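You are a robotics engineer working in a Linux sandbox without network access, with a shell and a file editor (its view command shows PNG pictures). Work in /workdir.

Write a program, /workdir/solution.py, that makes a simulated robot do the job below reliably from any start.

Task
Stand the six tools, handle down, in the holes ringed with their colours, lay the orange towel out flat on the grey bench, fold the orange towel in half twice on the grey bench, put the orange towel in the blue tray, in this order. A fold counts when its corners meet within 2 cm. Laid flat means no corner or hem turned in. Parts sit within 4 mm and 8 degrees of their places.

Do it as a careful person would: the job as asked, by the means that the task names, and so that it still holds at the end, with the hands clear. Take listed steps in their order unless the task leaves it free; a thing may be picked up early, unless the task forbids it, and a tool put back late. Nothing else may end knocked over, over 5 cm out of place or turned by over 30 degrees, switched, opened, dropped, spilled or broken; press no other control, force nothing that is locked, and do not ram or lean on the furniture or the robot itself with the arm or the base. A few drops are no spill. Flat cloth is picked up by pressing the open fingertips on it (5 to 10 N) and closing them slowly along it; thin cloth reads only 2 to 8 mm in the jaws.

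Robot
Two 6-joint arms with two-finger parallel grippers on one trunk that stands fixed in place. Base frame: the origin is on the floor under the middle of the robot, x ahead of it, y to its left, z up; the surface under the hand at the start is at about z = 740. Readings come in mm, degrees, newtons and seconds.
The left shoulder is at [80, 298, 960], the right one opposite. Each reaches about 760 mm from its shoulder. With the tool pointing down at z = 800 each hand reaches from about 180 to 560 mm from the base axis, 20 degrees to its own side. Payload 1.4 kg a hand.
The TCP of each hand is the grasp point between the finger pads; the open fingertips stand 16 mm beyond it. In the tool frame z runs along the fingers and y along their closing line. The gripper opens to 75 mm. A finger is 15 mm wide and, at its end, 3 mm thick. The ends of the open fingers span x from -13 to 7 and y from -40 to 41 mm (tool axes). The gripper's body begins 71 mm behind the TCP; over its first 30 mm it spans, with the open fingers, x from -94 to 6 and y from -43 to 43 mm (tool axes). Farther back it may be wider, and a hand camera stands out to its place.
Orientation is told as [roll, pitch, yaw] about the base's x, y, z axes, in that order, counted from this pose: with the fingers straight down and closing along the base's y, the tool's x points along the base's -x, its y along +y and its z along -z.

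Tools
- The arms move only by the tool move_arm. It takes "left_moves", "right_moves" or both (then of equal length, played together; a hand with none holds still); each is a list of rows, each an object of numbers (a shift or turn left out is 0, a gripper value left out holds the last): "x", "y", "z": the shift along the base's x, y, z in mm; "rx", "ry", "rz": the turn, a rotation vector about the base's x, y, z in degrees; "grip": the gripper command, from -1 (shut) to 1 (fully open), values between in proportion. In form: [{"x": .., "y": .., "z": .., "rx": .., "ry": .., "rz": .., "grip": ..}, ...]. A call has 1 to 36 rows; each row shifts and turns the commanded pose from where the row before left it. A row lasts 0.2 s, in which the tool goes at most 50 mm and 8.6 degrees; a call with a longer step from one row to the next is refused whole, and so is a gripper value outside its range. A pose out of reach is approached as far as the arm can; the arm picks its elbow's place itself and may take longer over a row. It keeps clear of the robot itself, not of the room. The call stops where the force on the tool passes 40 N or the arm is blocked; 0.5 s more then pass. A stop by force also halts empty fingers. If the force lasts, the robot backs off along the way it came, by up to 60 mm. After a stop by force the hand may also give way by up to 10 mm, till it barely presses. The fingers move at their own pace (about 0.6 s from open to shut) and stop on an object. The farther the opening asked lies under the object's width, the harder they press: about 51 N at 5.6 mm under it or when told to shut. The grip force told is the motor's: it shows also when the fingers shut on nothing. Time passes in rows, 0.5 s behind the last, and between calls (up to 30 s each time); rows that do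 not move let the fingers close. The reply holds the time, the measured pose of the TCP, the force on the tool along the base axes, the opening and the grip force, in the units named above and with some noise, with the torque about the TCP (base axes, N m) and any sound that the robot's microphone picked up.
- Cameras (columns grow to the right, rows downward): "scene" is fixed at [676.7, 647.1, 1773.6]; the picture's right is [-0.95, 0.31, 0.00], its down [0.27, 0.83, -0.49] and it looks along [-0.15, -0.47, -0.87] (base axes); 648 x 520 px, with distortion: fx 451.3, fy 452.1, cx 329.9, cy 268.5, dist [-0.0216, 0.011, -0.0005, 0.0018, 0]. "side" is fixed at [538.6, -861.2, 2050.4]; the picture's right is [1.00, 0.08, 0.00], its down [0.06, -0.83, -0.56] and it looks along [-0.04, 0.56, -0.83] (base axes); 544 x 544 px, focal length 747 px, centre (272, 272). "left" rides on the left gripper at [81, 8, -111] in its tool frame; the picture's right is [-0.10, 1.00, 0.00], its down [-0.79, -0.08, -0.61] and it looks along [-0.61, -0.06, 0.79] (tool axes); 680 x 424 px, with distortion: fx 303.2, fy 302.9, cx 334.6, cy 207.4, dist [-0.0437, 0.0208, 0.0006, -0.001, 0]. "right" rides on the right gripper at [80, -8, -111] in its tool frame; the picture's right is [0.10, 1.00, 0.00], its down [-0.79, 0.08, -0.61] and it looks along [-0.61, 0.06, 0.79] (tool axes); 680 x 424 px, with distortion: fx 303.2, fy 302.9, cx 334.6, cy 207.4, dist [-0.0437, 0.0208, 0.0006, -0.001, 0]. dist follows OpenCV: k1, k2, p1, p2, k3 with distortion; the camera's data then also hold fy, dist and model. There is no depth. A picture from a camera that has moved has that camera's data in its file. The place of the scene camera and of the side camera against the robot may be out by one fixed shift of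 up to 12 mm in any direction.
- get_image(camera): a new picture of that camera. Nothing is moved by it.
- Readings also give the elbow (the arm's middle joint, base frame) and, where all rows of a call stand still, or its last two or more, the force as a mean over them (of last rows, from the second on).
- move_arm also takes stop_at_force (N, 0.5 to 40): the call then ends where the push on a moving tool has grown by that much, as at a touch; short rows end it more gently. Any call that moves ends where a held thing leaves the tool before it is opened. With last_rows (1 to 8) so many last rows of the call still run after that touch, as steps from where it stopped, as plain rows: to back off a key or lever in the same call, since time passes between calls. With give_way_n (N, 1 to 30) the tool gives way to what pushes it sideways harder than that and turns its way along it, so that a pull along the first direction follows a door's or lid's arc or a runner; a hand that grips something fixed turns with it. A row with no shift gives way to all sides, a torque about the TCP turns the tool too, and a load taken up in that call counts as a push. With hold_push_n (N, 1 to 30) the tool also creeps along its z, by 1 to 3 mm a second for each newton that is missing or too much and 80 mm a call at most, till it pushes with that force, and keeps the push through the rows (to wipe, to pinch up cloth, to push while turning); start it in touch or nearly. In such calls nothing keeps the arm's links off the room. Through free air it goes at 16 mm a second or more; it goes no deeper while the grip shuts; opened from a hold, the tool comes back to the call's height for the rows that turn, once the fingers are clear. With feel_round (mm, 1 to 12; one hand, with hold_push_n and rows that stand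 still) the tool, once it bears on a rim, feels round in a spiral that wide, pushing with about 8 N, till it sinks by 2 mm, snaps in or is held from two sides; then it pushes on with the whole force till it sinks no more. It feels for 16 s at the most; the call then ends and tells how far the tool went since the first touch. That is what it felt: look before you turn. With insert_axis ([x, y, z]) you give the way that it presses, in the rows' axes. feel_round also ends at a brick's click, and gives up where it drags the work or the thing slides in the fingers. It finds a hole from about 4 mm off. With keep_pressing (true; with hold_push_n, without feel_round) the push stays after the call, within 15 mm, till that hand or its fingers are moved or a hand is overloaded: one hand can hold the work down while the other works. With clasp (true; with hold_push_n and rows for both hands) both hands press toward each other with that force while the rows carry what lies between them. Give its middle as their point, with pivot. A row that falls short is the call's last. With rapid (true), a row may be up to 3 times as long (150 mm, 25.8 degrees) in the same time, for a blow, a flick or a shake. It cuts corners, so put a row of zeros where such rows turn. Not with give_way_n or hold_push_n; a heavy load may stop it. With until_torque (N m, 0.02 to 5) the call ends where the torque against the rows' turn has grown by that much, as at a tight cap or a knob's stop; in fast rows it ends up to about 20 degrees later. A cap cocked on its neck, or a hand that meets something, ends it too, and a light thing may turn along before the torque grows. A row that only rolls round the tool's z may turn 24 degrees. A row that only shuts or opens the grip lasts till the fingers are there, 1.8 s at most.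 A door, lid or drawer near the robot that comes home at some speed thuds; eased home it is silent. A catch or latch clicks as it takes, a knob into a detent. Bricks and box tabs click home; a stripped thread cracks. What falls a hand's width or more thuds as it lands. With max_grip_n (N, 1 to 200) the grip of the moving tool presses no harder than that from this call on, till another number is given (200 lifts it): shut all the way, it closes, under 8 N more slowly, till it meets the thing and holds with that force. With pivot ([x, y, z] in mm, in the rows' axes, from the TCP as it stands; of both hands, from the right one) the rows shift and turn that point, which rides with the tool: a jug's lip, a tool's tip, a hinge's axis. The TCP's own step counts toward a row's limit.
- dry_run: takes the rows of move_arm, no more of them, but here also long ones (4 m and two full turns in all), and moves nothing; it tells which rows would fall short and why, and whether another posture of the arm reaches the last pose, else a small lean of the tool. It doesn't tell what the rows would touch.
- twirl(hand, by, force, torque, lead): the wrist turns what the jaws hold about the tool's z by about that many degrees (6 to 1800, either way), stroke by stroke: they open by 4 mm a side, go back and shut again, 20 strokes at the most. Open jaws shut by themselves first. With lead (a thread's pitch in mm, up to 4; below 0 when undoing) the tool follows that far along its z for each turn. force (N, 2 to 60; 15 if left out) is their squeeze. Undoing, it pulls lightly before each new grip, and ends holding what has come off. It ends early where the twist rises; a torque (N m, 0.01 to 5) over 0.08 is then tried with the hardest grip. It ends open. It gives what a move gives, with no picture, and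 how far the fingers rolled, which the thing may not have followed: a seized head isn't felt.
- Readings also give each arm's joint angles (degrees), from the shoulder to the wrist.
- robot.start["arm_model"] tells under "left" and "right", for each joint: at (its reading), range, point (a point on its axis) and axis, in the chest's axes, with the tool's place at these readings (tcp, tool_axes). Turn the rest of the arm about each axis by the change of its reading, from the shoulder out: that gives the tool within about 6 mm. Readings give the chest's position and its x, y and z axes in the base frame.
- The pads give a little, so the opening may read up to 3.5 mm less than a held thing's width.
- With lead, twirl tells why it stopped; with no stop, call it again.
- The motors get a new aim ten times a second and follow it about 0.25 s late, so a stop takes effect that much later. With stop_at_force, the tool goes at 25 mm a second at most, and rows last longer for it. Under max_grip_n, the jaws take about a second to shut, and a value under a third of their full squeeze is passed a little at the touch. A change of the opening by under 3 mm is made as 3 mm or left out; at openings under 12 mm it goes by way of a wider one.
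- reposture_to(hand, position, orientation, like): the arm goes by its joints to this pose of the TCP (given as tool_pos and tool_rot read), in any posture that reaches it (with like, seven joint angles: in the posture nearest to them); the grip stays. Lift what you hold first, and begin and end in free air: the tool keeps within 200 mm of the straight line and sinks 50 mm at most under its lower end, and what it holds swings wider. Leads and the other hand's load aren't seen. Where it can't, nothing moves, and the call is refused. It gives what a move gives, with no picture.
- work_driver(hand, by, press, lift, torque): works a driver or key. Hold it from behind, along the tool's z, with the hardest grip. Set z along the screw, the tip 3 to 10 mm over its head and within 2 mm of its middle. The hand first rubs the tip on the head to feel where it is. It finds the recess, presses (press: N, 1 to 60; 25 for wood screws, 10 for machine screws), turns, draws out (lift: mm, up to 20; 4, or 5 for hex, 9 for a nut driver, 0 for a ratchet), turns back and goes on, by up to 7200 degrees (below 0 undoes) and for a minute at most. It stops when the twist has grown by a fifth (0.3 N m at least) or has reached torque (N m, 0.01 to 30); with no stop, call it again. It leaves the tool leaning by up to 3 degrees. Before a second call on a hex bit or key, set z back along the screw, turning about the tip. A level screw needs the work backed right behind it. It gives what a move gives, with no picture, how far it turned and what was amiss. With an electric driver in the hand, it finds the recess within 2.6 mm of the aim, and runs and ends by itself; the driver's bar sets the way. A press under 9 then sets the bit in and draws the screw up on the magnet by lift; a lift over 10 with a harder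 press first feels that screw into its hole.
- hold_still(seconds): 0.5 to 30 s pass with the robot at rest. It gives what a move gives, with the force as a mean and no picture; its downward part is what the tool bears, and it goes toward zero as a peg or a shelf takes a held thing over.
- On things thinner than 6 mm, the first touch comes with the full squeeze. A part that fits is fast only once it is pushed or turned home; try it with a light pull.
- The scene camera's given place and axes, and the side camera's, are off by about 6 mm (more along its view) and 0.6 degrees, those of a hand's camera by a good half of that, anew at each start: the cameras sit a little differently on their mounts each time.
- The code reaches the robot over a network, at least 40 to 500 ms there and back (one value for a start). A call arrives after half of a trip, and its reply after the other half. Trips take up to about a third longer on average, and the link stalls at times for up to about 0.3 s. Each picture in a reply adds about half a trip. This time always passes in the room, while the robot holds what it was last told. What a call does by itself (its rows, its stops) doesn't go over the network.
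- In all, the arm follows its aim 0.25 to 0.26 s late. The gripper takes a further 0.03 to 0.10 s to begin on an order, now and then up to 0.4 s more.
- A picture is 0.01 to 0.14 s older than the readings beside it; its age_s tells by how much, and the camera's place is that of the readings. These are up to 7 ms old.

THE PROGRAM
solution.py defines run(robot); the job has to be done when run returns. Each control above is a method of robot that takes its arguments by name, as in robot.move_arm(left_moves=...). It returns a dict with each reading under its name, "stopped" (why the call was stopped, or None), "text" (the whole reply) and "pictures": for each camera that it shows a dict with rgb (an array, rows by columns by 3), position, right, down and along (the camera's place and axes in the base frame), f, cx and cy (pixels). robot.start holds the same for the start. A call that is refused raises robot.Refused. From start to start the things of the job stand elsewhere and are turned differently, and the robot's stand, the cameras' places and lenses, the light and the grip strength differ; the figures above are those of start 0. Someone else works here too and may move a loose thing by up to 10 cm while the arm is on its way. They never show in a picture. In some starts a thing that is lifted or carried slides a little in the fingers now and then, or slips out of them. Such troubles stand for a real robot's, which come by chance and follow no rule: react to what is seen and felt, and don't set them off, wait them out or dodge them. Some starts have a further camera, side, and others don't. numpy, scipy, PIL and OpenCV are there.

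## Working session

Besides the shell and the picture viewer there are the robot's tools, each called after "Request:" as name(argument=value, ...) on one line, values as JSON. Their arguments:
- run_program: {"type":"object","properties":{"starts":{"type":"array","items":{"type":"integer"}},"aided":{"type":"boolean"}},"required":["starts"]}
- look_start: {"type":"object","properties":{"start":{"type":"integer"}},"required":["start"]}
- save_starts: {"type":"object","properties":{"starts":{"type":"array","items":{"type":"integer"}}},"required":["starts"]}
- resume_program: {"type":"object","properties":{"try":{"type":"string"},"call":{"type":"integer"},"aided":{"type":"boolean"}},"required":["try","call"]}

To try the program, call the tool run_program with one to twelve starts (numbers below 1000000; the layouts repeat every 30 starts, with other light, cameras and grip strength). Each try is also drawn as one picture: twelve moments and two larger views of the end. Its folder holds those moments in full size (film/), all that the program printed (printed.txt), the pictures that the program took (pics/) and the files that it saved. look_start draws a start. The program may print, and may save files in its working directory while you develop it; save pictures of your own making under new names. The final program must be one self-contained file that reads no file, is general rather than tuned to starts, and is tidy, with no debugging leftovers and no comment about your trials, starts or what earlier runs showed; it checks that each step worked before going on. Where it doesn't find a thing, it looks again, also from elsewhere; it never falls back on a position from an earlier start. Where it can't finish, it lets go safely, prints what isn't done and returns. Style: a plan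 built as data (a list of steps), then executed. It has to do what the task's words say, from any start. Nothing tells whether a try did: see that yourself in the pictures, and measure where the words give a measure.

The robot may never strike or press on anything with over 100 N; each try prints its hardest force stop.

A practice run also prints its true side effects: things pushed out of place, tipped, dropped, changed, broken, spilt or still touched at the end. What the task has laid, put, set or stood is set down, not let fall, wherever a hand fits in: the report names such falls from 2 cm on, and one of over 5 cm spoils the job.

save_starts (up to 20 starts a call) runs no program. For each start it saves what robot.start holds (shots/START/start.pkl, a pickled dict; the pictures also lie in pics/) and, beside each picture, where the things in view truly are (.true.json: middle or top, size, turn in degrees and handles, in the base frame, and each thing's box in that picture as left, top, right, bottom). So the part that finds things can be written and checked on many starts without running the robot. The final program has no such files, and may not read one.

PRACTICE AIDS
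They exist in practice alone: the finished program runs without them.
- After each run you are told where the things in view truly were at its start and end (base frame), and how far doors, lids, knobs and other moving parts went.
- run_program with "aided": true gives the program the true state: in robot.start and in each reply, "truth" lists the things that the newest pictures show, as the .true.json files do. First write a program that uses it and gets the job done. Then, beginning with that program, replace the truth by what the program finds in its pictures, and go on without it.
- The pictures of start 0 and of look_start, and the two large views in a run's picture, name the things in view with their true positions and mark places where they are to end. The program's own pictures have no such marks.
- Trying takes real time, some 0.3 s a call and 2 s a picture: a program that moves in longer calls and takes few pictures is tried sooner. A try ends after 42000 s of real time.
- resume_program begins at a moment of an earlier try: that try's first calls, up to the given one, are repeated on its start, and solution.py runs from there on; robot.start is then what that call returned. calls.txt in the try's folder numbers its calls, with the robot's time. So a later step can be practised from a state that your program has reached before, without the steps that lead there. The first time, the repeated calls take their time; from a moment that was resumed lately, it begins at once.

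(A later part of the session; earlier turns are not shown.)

```bash
cd /workdir; ls; wc -l dev/src/*; ls runs | tail -15
```

```text
dev
pics
runs
shots
solution.py
start0
   157 dev/src/10_geometry.py
   120 dev/src/20_views.py
   206 dev/src/30_board.py
   269 dev/src/40_arms.py
   304 dev/src/50_survey.py
   379 dev/src/60_tools.py
   125 dev/src/65_reach.py
   257 dev/src/68_finding.py
   167 dev/src/70_cloth.py
   103 dev/src/72_tray.py
   218 dev/src/74_flatten.py
   303 dev/src/76_fold.py
    88 dev/src/90_plan.py
  2696 total
084_start165
084_start167
084_start169
085_start121
085_start124
085_start130
085_start131
085_start132
085_start133
085_start134
085_start136
085_start186
085_start189
085_start195
085_start199
```

```bash
cd /workdir/dev/src; cat 10_geometry* 20_views* 30_board*
```

```text
import re
from collections import namedtuple
from functools import lru_cache, partial

import cv2
import numpy as np
from scipy.ndimage import gaussian_filter1d
from scipy.optimize import least_squares, linear_sum_assignment
from scipy.spatial.distance import cdist
from scipy.spatial.transform import Rotation

# Lengths are in mm and angles in degrees.

BENCH = 740.0
UP = np.array([0.0, 0.0, 1.0])


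class Failure(Exception):
    """A step could not be done."""


TROUBLES = Failure, ValueError  # the fits raise the second where pictures give them too little to go on


# ---------------------------------------------------------------- geometry

def unit(v):
    v = np.asarray(v, float)
    return v / (np.linalg.norm(v, axis=-1, keepdims=True) + 1e-12)


def length(v):
    return np.linalg.norm(v, axis=-1)


def turn(vector):
    return cv2.Rodrigues(np.radians(np.asarray(vector, float)))[0]


def turn_of(R):
    return Rotation.from_matrix(R).as_rotvec(degrees=True)


def rx(a):
    return turn([a, 0, 0])


def ry(a):
    return turn([0, a, 0])


def rz(a):
    return turn([0, 0, a])


def heading(v):
    return np.degrees(np.arctan2(v[1], v[0]))


def along(a):
    return np.array([np.cos(np.radians(a)), np.sin(np.radians(a)), 0.0])


def wrap(a, period=360.0):
    return (a + period / 2) % period - period / 2


def at_height(p, z):
    return np.array([p[0], p[1], z], float)


def hand_axes(yaw, lean=0.0, roll=0.0):
    """Tool axes with the fingers down, leaning toward the heading yaw and rolled to its left."""
    return rz(yaw) @ rx(roll) @ ry(180 - lean)


def nudged(pose, x):
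    """A pose shifted by x[:3] and turned about its own origin by x[3:6]."""
    return pose[0] + x[:3], turn(x[3:6]) @ pose[1]


def chain(a, b):
    """The pose b, given in the frame a, as seen from outside that frame."""
    return a[0] + a[1] @ b[0], a[1] @ b[1]


def undo(pose):
    return -pose[1].T @ pose[0], pose[1].T


def shifted(pose, shift):
    return pose[0] + shift, pose[1]


def raised(pose, height):
    return shifted(pose, height * UP)


def swing_onto(a, b):
    """The least turn that takes the direction a to b."""
    return turn(unit(np.cross(a, b)) * np.degrees(np.arctan2(length(np.cross(a, b)), np.dot(a, b))))


# ---------------------------------------------------------------- arm kinematics
# Joints, counted alike on both sides: swing, shoulder, elbow, wrist pitch, wrist yaw, wrist roll.

SIDES = {'left': 1, 'right': -1}
UPPER_ARM, FOREARM, WRIST_LINK, SHOULDER_OUT, ELBOW_BEND = 264.0, 252.2, 74.0, 20.0, 13.76
WRIST_TO_TCP = np.array([43.97, 0.0, 166.3])


def arm_base(side):
    return np.array([60.0, 300.0 * side, 960.0])


def arm_chain(side, q):
    """Shoulder, elbow, wrist pitch joint, wrist centre, and the tool's axes."""
    pitch = q[1] + q[2] + q[3]
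    a = np.radians([90, q[1], q[1] + q[2] - ELBOW_BEND, pitch])
    links = np.array([SHOULDER_OUT, UPPER_ARM, FOREARM, WRIST_LINK])
    points = arm_base(side) + np.outer(np.cumsum(links * np.sin(a)), along(q[0])) + np.outer(np.cumsum(links * np.cos(a)), UP)
    return points, rz(q[0]) @ ry(pitch) @ rx(q[4]) @ rz(q[5])


def forward(side, q):
    points, R = arm_chain(side, q)
    return points[3] + R @ WRIST_TO_TCP, R


def inverse(side, p, R):
    w = p - R @ WRIST_TO_TCP - arm_base(side)
    swing = heading(w)
    M = rz(-swing) @ R
    pitch = np.degrees(np.arctan2(M[0, 2], M[2, 2])) % 360
    yaw = np.degrees(np.arcsin(np.clip(-M[1, 2], -1, 1)))
    roll = np.degrees(np.arctan2(M[1, 0], M[1, 1]))
    out = np.hypot(w[0], w[1]) - SHOULDER_OUT - WRIST_LINK * np.sin(np.radians(pitch))
    up = w[2] - WRIST_LINK * np.cos(np.radians(pitch))
    bend = np.arccos(np.clip((out ** 2 + up ** 2 - UPPER_ARM ** 2 - FOREARM ** 2) / (2 * UPPER_ARM * FOREARM), -1, 1))
    shoulder = np.degrees(np.arctan2(out, up) - np.arctan2(FOREARM * np.sin(bend), UPPER_ARM + FOREARM * np.cos(bend)))
    elbow = np.degrees(bend) + ELBOW_BEND
    return np.array([swing, shoulder, elbow, pitch - shoulder - elbow, yaw, roll])


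def slack(q):
    """Degrees left to the nearest joint limit, or to a nearly stretched elbow."""
    return min(q[1] + 60, 112 - q[1], q[2] - 24, 170 - q[2], 88 - abs(q[3]), 88 - abs(q[4]), 118 - abs(q[5]))


def jacobian(side, q):
    """Shift (mm) and turn (degrees) of the tool for one degree at each joint."""
    points, R = arm_chain(side, q)
    tcp = points[3] + R @ WRIST_TO_TCP
    across = along(q[0] + 90)
    axes = np.array([UP, across, across, across, R @ rz(-q[5])[:, 0], R[:, 2]])
    pivots = np.array([arm_base(side), *points, points[3]])
    return np.vstack([np.radians(np.cross(axes, tcp - pivots)).T, axes.T])


# ---------------------------------------------------------------- pictures

def camera_pose(picture):
    u, _, v = np.linalg.svd(np.column_stack([picture['right'], picture['down'], picture['along']]))
    return np.array(picture['position'], float), u @ v


def sample(image, uv):
    """Image values at pixel places; whole numbers are the pixels' corners."""
    uv = np.clip(uv, -1e4, 1e4).astype(np.float32) - 0.5
    return cv2.remap(image, uv[..., 0], uv[..., 1], cv2.INTER_LINEAR)


class View:
    """A picture, with the best known pose of its camera."""

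    def __init__(self, name, picture, pose):
        self.name, self.rgb, self.pose = name, picture['rgb'], pose
        self.focal = np.array([picture['f'], picture.get('fy', picture['f'])])
        self.centre = np.array([picture['cx'], picture['cy']])
        self.dist = np.array(picture.get('dist', np.zeros(5)), float)
        self.lab = cv2.cvtColor(self.rgb.astype(np.float32) / 255, cv2.COLOR_RGB2Lab)
        self.free = np.ones(self.rgb.shape[:2], np.float32)

    def project(self, points, pose=None):
        C, R = pose or self.pose
        local = (np.asarray(points, float) - C) @ R
        depth = np.maximum(local[..., 2], 1e-3)
        x, y = local[..., 0] / depth, local[..., 1] / depth
        k1, k2, p1, p2, k3 = self.dist
        r2 = np.minimum(x * x + y * y, 4)
        s = 1 + r2 * (k1 + r2 * (k2 + r2 * k3))
        bent = np.stack([x * s + 2 * p1 * x * y + p2 * (r2 + 2 * x * x), y * s + p1 * (r2 + 2 * y * y) + 2 * p2 * x * y], -1)
        return bent * self.focal + self.centre

    def rays(self, uv):
        uv = np.asarray(uv, float)
        xy = cv2.undistortPoints(((uv - self.centre) / self.focal).reshape(-1, 1, 2), np.eye(3), self.dist).reshape(uv.shape)
        return unit(np.concatenate([xy, np.ones_like(xy[..., :1])], -1)) @ self.pose[1].T

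    def on_level(self, uv, z):
        d = self.rays(uv)
        return self.pose[0] + d * (z - self.pose[0][2]) / np.minimum(d[..., 2:], -1e-3)

    def covered_by(self, parts):
        """The pixels in which these convex parts show."""
        mask = np.zeros(self.free.shape, np.uint8)
        for part in parts:
            if ((part - self.pose[0]) @ self.pose[1][:, 2]).min() > 5:
                cv2.fillConvexPoly(mask, cv2.convexHull(np.round(np.clip(self.project(part), -4000, 4000)).astype(np.int32)), 1)
        return mask > 0

    def hide(self, parts):
        """Marks what lies behind these convex parts as not to be read."""
        self.free[self.covered_by(parts)] = 0

    def sees(self, points, pose=None):
        return sample(self.free, self.project(points, pose)[None])[0] > 0.99

    def edges(self, points, tangents, reach, pose=None, signs=None):
        """Seeks the picture's edge across each model edge; signs give the expected Lab step along the normal."""
        uv = self.project(points, pose)
        tangent = unit(self.project(points + 0.5 * tangents, pose) - uv)
        normal = tangent[:, ::-1] * [1, -1]
        s = np.arange(-reach - 2, reach + 2.01, 0.5)
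        lines = uv[:, None] + s[:, None] * normal[:, None]
        profile = sum(sample(self.lab, lines + k * tangent[:, None]) for k in (-1, 0, 1)) / 3
        slope = 2 * gaussian_filter1d(profile, 1.4, axis=1, order=1)
        strength = length(slope * [0.6, 1, 1]) if signs is None else np.einsum('nsc,nc->ns', slope, signs)
        usable = sample(self.free, lines) > 0.99
        usable[:, 3:-3] &= usable[:, :-6] & usable[:, 6:]
        peaks = (strength[:, 1:-1] >= strength[:, :-2]) & (strength[:, 1:-1] >= strength[:, 2:]) & usable[:, 1:-1]
        merit = np.where(peaks, strength[:, 1:-1] * np.exp(-0.5 * (s[1:-1] / reach) ** 2), 0)[:, 3:-3]
        i, k = np.arange(len(uv)), merit.argmax(1) + 4
        a, b, c = strength[i, k - 1], strength[i, k], strength[i, k + 1]
        shift = s[k] + 0.25 * (a - c) / np.minimum(a - 2 * b + c, -1e-6)
        found = (merit.max(1) > 0) & (b > 1.5) & usable[:, len(s) // 2]
        return uv + shift[:, None] * normal, normal, found


class Plan:
    """A level grid of square cells on which pictures are laid out as seen from above."""

    def __init__(self, low, high, cell):
        self.low, self.cell = np.array(low[:2], float), cell
        self.shape = tuple(np.ceil((np.array(high[:2]) - self.low) / cell).astype(int) + 1)
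        self.xy = self.low + cell * np.stack(np.indices(self.shape), -1)

    def lay(self, view, image, z):
        return sample(image, view.project(np.dstack([self.xy, np.full(self.shape, z)])))

    def index(self, points):
        return (np.asarray(points, float)[..., :2] - self.low) / self.cell

    def read(self, grid, points):
        ij = self.index(points)
        return sample(grid.astype(np.float32), ij[..., ::-1].reshape(-1, ij.shape[-2] if ij.ndim > 1 else 1, 2) + 0.5).reshape(ij.shape[:-1])

    def fill(self, polygon):
        grid = np.zeros(self.shape, np.uint8)
        cv2.fillPoly(grid, [np.round(self.index(polygon)[:, ::-1] * 16).astype(np.int32)], 1, shift=4)
        return grid > 0


# Hue, its tolerance, and the least saturation of each colour.
HUES = {'red': (2, 10, 0.45), 'yellow': (47, 8, 0.62), 'green': (135, 40, 0.3), 'blue': (212, 22, 0.35),
        'purple': (275, 32, 0.28), 'orange': (20, 11, 0.5)}


def colour_mask(view, colour):
    hsv = cv2.cvtColor(cv2.GaussianBlur(view.rgb, (0, 0), 0.7).astype(np.float32) / 255, cv2.COLOR_RGB2HSV)
    if colour == 'black':
        dark = (hsv[..., 2] < 0.42 * np.percentile(hsv[..., 2], 70)) & (hsv[..., 1] * hsv[..., 2] < 0.09)
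        blackness = cv2.GaussianBlur(view.lab @ np.float32(CONTRAST['black']), (0, 0), 0.7)
        sheen = (cv2.morphologyEx(blackness, cv2.MORPH_TOPHAT, np.ones((31, 31))) > 9) & (hsv[..., 1] < 0.33)
        return (dark | sheen) * view.free
    hue, tolerance, saturation = HUES[colour]
    return ((abs(wrap(hsv[..., 0] - hue)) < tolerance) & (hsv[..., 1] > saturation) & (hsv[..., 2] > 0.1)) * view.free


# ---------------------------------------------------------------- the tool board
# The board's frame lies on the bench under its middle, x toward the stand, y toward the handles' ends.

BOARD_HALF, BOARD_TOP = np.array([170.0, 110.0]), 12.0
STAND_X, STAND_HALF, STAND_TOP = 136.2, np.array([27.0, 104.0]), 52.0
RING_PITCH, RING_RADIUS, HOLE_DEPTH = 34.0, 13.1, 32.0
NOTCH_X, NOTCH_Z = -149.8 + 43.0 * np.arange(6), 30.4
HANDLE_RADIUS, HANDLE_LENGTH, HANDLE_END_Y = 6.5, 110.0, 80.0
TOOL_LENGTH, HEAD_RADIUS, END_RADIUS = 155.0, 11.0, 4.0
RAIL_Y, RAIL_TOP = (-12.0, 60.0), 28.0
# Direction in Lab space in which each colour stands out from wood, stone and bench.
CONTRAST = {'red': (0, 1, 0), 'yellow': (0.2, 0, 1), 'green': (0, -1, 0), 'blue': (0, 0, -1), 'purple': (0, 0.6, -0.8),
            'black': (-0.6, 0, -0.8), 'wood': (0, 0, 1), 'stone': (1, 0, 0)}
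COLOURS = ('red', 'blue', 'yellow', 'green', 'purple', 'black')


def hole_place(index):
    return np.array([STAND_X, (index - 2.5) * RING_PITCH, STAND_TOP])


def board_outline(grow=0.0):
    return np.array([[-1, -1, 0], [1, -1, 0], [1, 1, 0], [-1, 1, 0]]) * np.append(BOARD_HALF + grow, 0)


class Outline:
    """Model edges: points, tangents, the direction into the thing, and its colour contrast."""

    def __init__(self):
        self.rows = []

    def line(self, a, b, count, inward, colour):
        a, b = np.asarray(a, float), np.asarray(b, float)
        for s in (np.arange(count) + 0.5) / count:
            self.rows.append([a + s * (b - a), unit(b - a), inward, CONTRAST[colour]])

    def ring(self, centre, colour):
        for a in np.arange(14) * 360 / 14:
            self.rows.append([centre + RING_RADIUS * along(a), along(a + 90), -along(a), CONTRAST[colour]])

    def handle(self, end, axis, eye, colour, count=10, with_end=False):
        """The two flanks of a handle, the rim at its ferrule and perhaps its end, as seen from eye."""
        toward = eye - end - (eye - end) @ axis * axis
        near = HANDLE_RADIUS / max(length(toward), 2 * HANDLE_RADIUS)
        toward = unit(toward)
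        side = np.cross(axis, toward)
        for sign in (-1, 1):
            normal = near * toward + sign * np.sqrt(1 - near ** 2) * side
            flank = end + HANDLE_RADIUS * normal
            self.line(flank + 6 * axis, flank + (HANDLE_LENGTH - 5) * axis, count, -normal, colour)
        rim = end + HANDLE_LENGTH * axis
        for a in (-0.5, 0.0, 0.5):
            normal = np.cos(a) * toward + np.sin(a) * side
            self.rows.append([rim + HANDLE_RADIUS * normal, np.cross(axis, normal), -axis, CONTRAST[colour]])
            if with_end:
                normal = normal * np.sign((eye - end) @ axis)
                self.rows.append([end + END_RADIUS * normal, np.cross(axis, normal), axis, CONTRAST[colour]])

    def arrays(self):
        return np.array(self.rows, float).reshape(-1, 4, 3).transpose(1, 0, 2)


def board_edges(eye, lying):
    """What a camera at eye sees of the board and of the handles that lie on it."""
    out = Outline()
    bx, by = BOARD_HALF
    if eye[0] > -bx:
        out.line((-bx, 10 - by, BOARD_TOP), (-bx, by - 10, BOARD_TOP), 14, (1, 0, 0), 'wood')
    for s in (-1, 1):
        if s * eye[1] < by:
            out.line((10 - bx, s * by, BOARD_TOP), (95, s * by, BOARD_TOP), 16, (0, -s, 0), 'wood')
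    for colour, (end, axis) in lying.items():
        out.handle(end, axis, eye, colour)
    return out.arrays()


def stand_edges(eye, rings):
    """What a camera at eye sees of the stand and its rings."""
    out = Outline()
    sx, sy = STAND_HALF
    if eye[0] < STAND_X - sx:
        out.line((STAND_X - sx, 6 - sy, BOARD_TOP), (STAND_X - sx, sy - 6, BOARD_TOP), 10, (0, 0, 1), 'stone')
    for s in (-1, 1):
        if s * (eye[0] - STAND_X) < sx:
            out.line((STAND_X + s * sx, 6 - sy, STAND_TOP), (STAND_X + s * sx, sy - 6, STAND_TOP), 14, (-s, 0, 0), 'stone')
        if s * eye[1] < sy:
            out.line((STAND_X + 3 - sx, s * sy, STAND_TOP), (STAND_X + sx - 3, s * sy, STAND_TOP), 6, (0, -s, 0), 'stone')
    for colour, index in rings.items():
        out.ring(hole_place(index) + 0.2 * UP, colour)
    return out.arrays()


def match_edges(view, pose, edges, reach, by_colour):
    """Picture places and normals of the model edges that were found, and which those are."""
    points, tangents, inward, contrast = edges
    signs = None
    if by_colour:
        uv = view.project(points, pose)
        tangent, inside = view.project(points + tangents, pose) - uv, view.project(points + inward, pose) - uv
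        signs = contrast * np.sign(tangent[:, 1] * inside[:, 0] - tangent[:, 0] * inside[:, 1])[:, None]
    uv, normal, found = view.edges(points, tangents, reach, pose, signs)
    return uv[found], normal[found], found


def fit_camera(view, guess, spread, model, reaches):
    """Camera pose in the frame of the model's edges, its information matrix, and the count and share of edges that agree."""
    x = np.zeros(6)
    for reach in reaches:
        pose = nudged(guess, x)
        edges = model(pose[0])
        uv, normal, found = match_edges(view, pose, edges, reach, reach > 3)
        points = edges[0][found]
        noise = max(reach / 5, 0.4)

        def misfit(y):
            across = ((view.project(points, nudged(guess, y)) - uv) * normal).sum(1) / noise
            return np.concatenate([np.sign(across) * np.sqrt(np.log1p(across ** 2)), y / spread])

        solved = least_squares(misfit, x, method='lm', max_nfev=150)
        x = solved.x
    agree = int((abs(solved.fun[:-6]) < 1.15).sum())
    return nudged(guess, x), solved.jac.T @ solved.jac, agree, agree / max(view.sees(edges[0], nudged(guess, x)).sum(), 1)


def standing_out(plan, views, colours, z, blur):
    """A plan of where these colours show at the height z in narrow patches, by the mean of the views."""
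    laid = sum(plan.lay(view, sum(colour_mask(view, c) for c in colours).astype(np.float32), BENCH + z) for view in views)
    laid = laid / np.maximum(sum(plan.lay(view, view.free, BENCH + z) for view in views), min(len(views), 2))
    return cv2.GaussianBlur(laid, (0, 0), blur) - cv2.GaussianBlur(laid, (0, 0), 5)


def best_match(plan, layers, marks, yaws):
    """The score, place and heading at which the layers are highest under their marks."""
    best = (-np.inf, None, None)
    for yaw in yaws:
        score = 0
        for layer, points in zip(layers, marks):
            kernel = np.zeros((97, 97), np.float32)
            np.add.at(kernel, tuple(np.round((np.array(points) @ rz(yaw).T)[:, :2] / plan.cell + 48).astype(int).T), 1)
            score = score + cv2.filter2D(layer, -1, kernel, borderType=cv2.BORDER_CONSTANT)
        k = np.unravel_index(score.argmax(), score.shape)
        best = max(best, (score[k], plan.xy[k], yaw), key=lambda b: b[0])
    return best


def search_board(view):
    """Rough place and heading of the board, and a score from 0 to 1, by the row of handles and the row of rings."""
    plan = Plan((100, -250), (900, 700), 4.0)
    layers = [standing_out(plan, [view], COLOURS[:-1], z, blur) for z, blur in ((NOTCH_Z, 1.3), (STAND_TOP, 1.5))]
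    marks = [[(x, y, 0) for x in NOTCH_X[:-1] for y in np.linspace(-24, 72, 7)], [hole_place(k) for k in range(6) for _ in range(4)]]
    score, xy, yaw = best_match(plan, layers, marks, range(-60, 61, 3))
    return xy, yaw, score / 22


def search_stand(view, rings):
    """Rough place and heading of the stand's frame, by its rings in their order."""
    plan = Plan((100, -250), (900, 700), 4.0)
    layers = [standing_out(plan, [view], [colour], STAND_TOP, 1.0) for colour in COLOURS[:-1]]
    marks = [[hole_place(rings[colour]) + 10 * along(a) for a in range(0, 360, 45)] for colour in COLOURS[:-1]]
    return best_match(plan, layers, marks, range(-75, 76, 3))[1:]


def align_colours(view, pose, marks, reach=70):
    """The camera's pose, turned so that the points marked for each colour fall on that colour."""
    layers = {}
    for colour in marks:
        mask = colour_mask(view, colour).astype(np.float32)
        layers[colour] = cv2.GaussianBlur(mask, (0, 0), 2.0) - cv2.GaussianBlur(mask, (0, 0), 9.0)
    shifts = np.stack(np.meshgrid(*[np.arange(-reach, reach + 1, 2.0)] * 2), -1).reshape(-1, 1, 2)
    best = (-np.inf, None, None)
    for roll in (0, -2, 2, -4, 4, -6, 6):
        rolled = pose[0], pose[1] @ rz(roll)
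        score = sum(np.sqrt(np.maximum(sample(layers[c], view.project(points, rolled) + shifts).mean(1), 0)) for c, points in marks.items())
        best = max(best, (score.max(), rolled, shifts[score.argmax()]), key=lambda b: b[0])
    points = np.vstack(list(marks.values()))
    rays = view.rays(view.project(points, best[1]) + best[2]) @ view.pose[1]
    return pose[0], Rotation.align_vectors(unit(points - pose[0]), rays)[0].as_matrix()


def read_colours(view, xy, yaw):
    """For each colour but black, how much of it shows in each notch and on each ring."""
    notches = [[(x + dx, y, NOTCH_Z) for dx in (-4, 0, 4) for y in np.linspace(-20, 70, 8)] for x in NOTCH_X]
    rings = [[hole_place(k) + r * along(a) for r in (8, 11) for a in range(0, 360, 30)] for k in range(6)]
    spots = view.project(np.array(notches + rings) @ rz(yaw).T + at_height(xy, BENCH))
    return np.array([sample(colour_mask(view, c).astype(np.float32), spots).mean(1) for c in COLOURS[:-1]])


def assign_colours(amounts):
    """The place of each colour among six; black is where no other is."""
    return dict(zip(COLOURS, linear_sum_assignment(np.vstack([amounts, np.zeros(6)]), maximize=True)[1].tolist()))


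def find_fingertips(views):
    """The tips of the two open fingers: what stays dark through several pictures of one hand."""
    grey = np.percentile([v.rgb[140:235].max(2).astype(np.float32) for v in views], 80, axis=0)
    tips = []
    for u0, u1 in ((215, 305), (365, 465)):
        crop = cv2.resize(grey[:, u0:u1], None, fx=4, fy=4, interpolation=cv2.INTER_CUBIC)
        dark = crop < (np.percentile(crop[-40:], 15) + np.percentile(crop[:120], 15)) / 2
        labels = cv2.connectedComponents(cv2.morphologyEx(dark.astype(np.uint8), cv2.MORPH_OPEN, np.ones((5, 5))))[1]
        v, u = np.nonzero(labels == np.bincount(labels[-8:].ravel(), minlength=2)[1:].argmax() + 1)
        if not len(v):
            return None
        tips.append([u0 + (u[v < v.min() + 16].mean() + 0.5) / 4, 140 + v.min() / 4])
    return np.array(tips)
```

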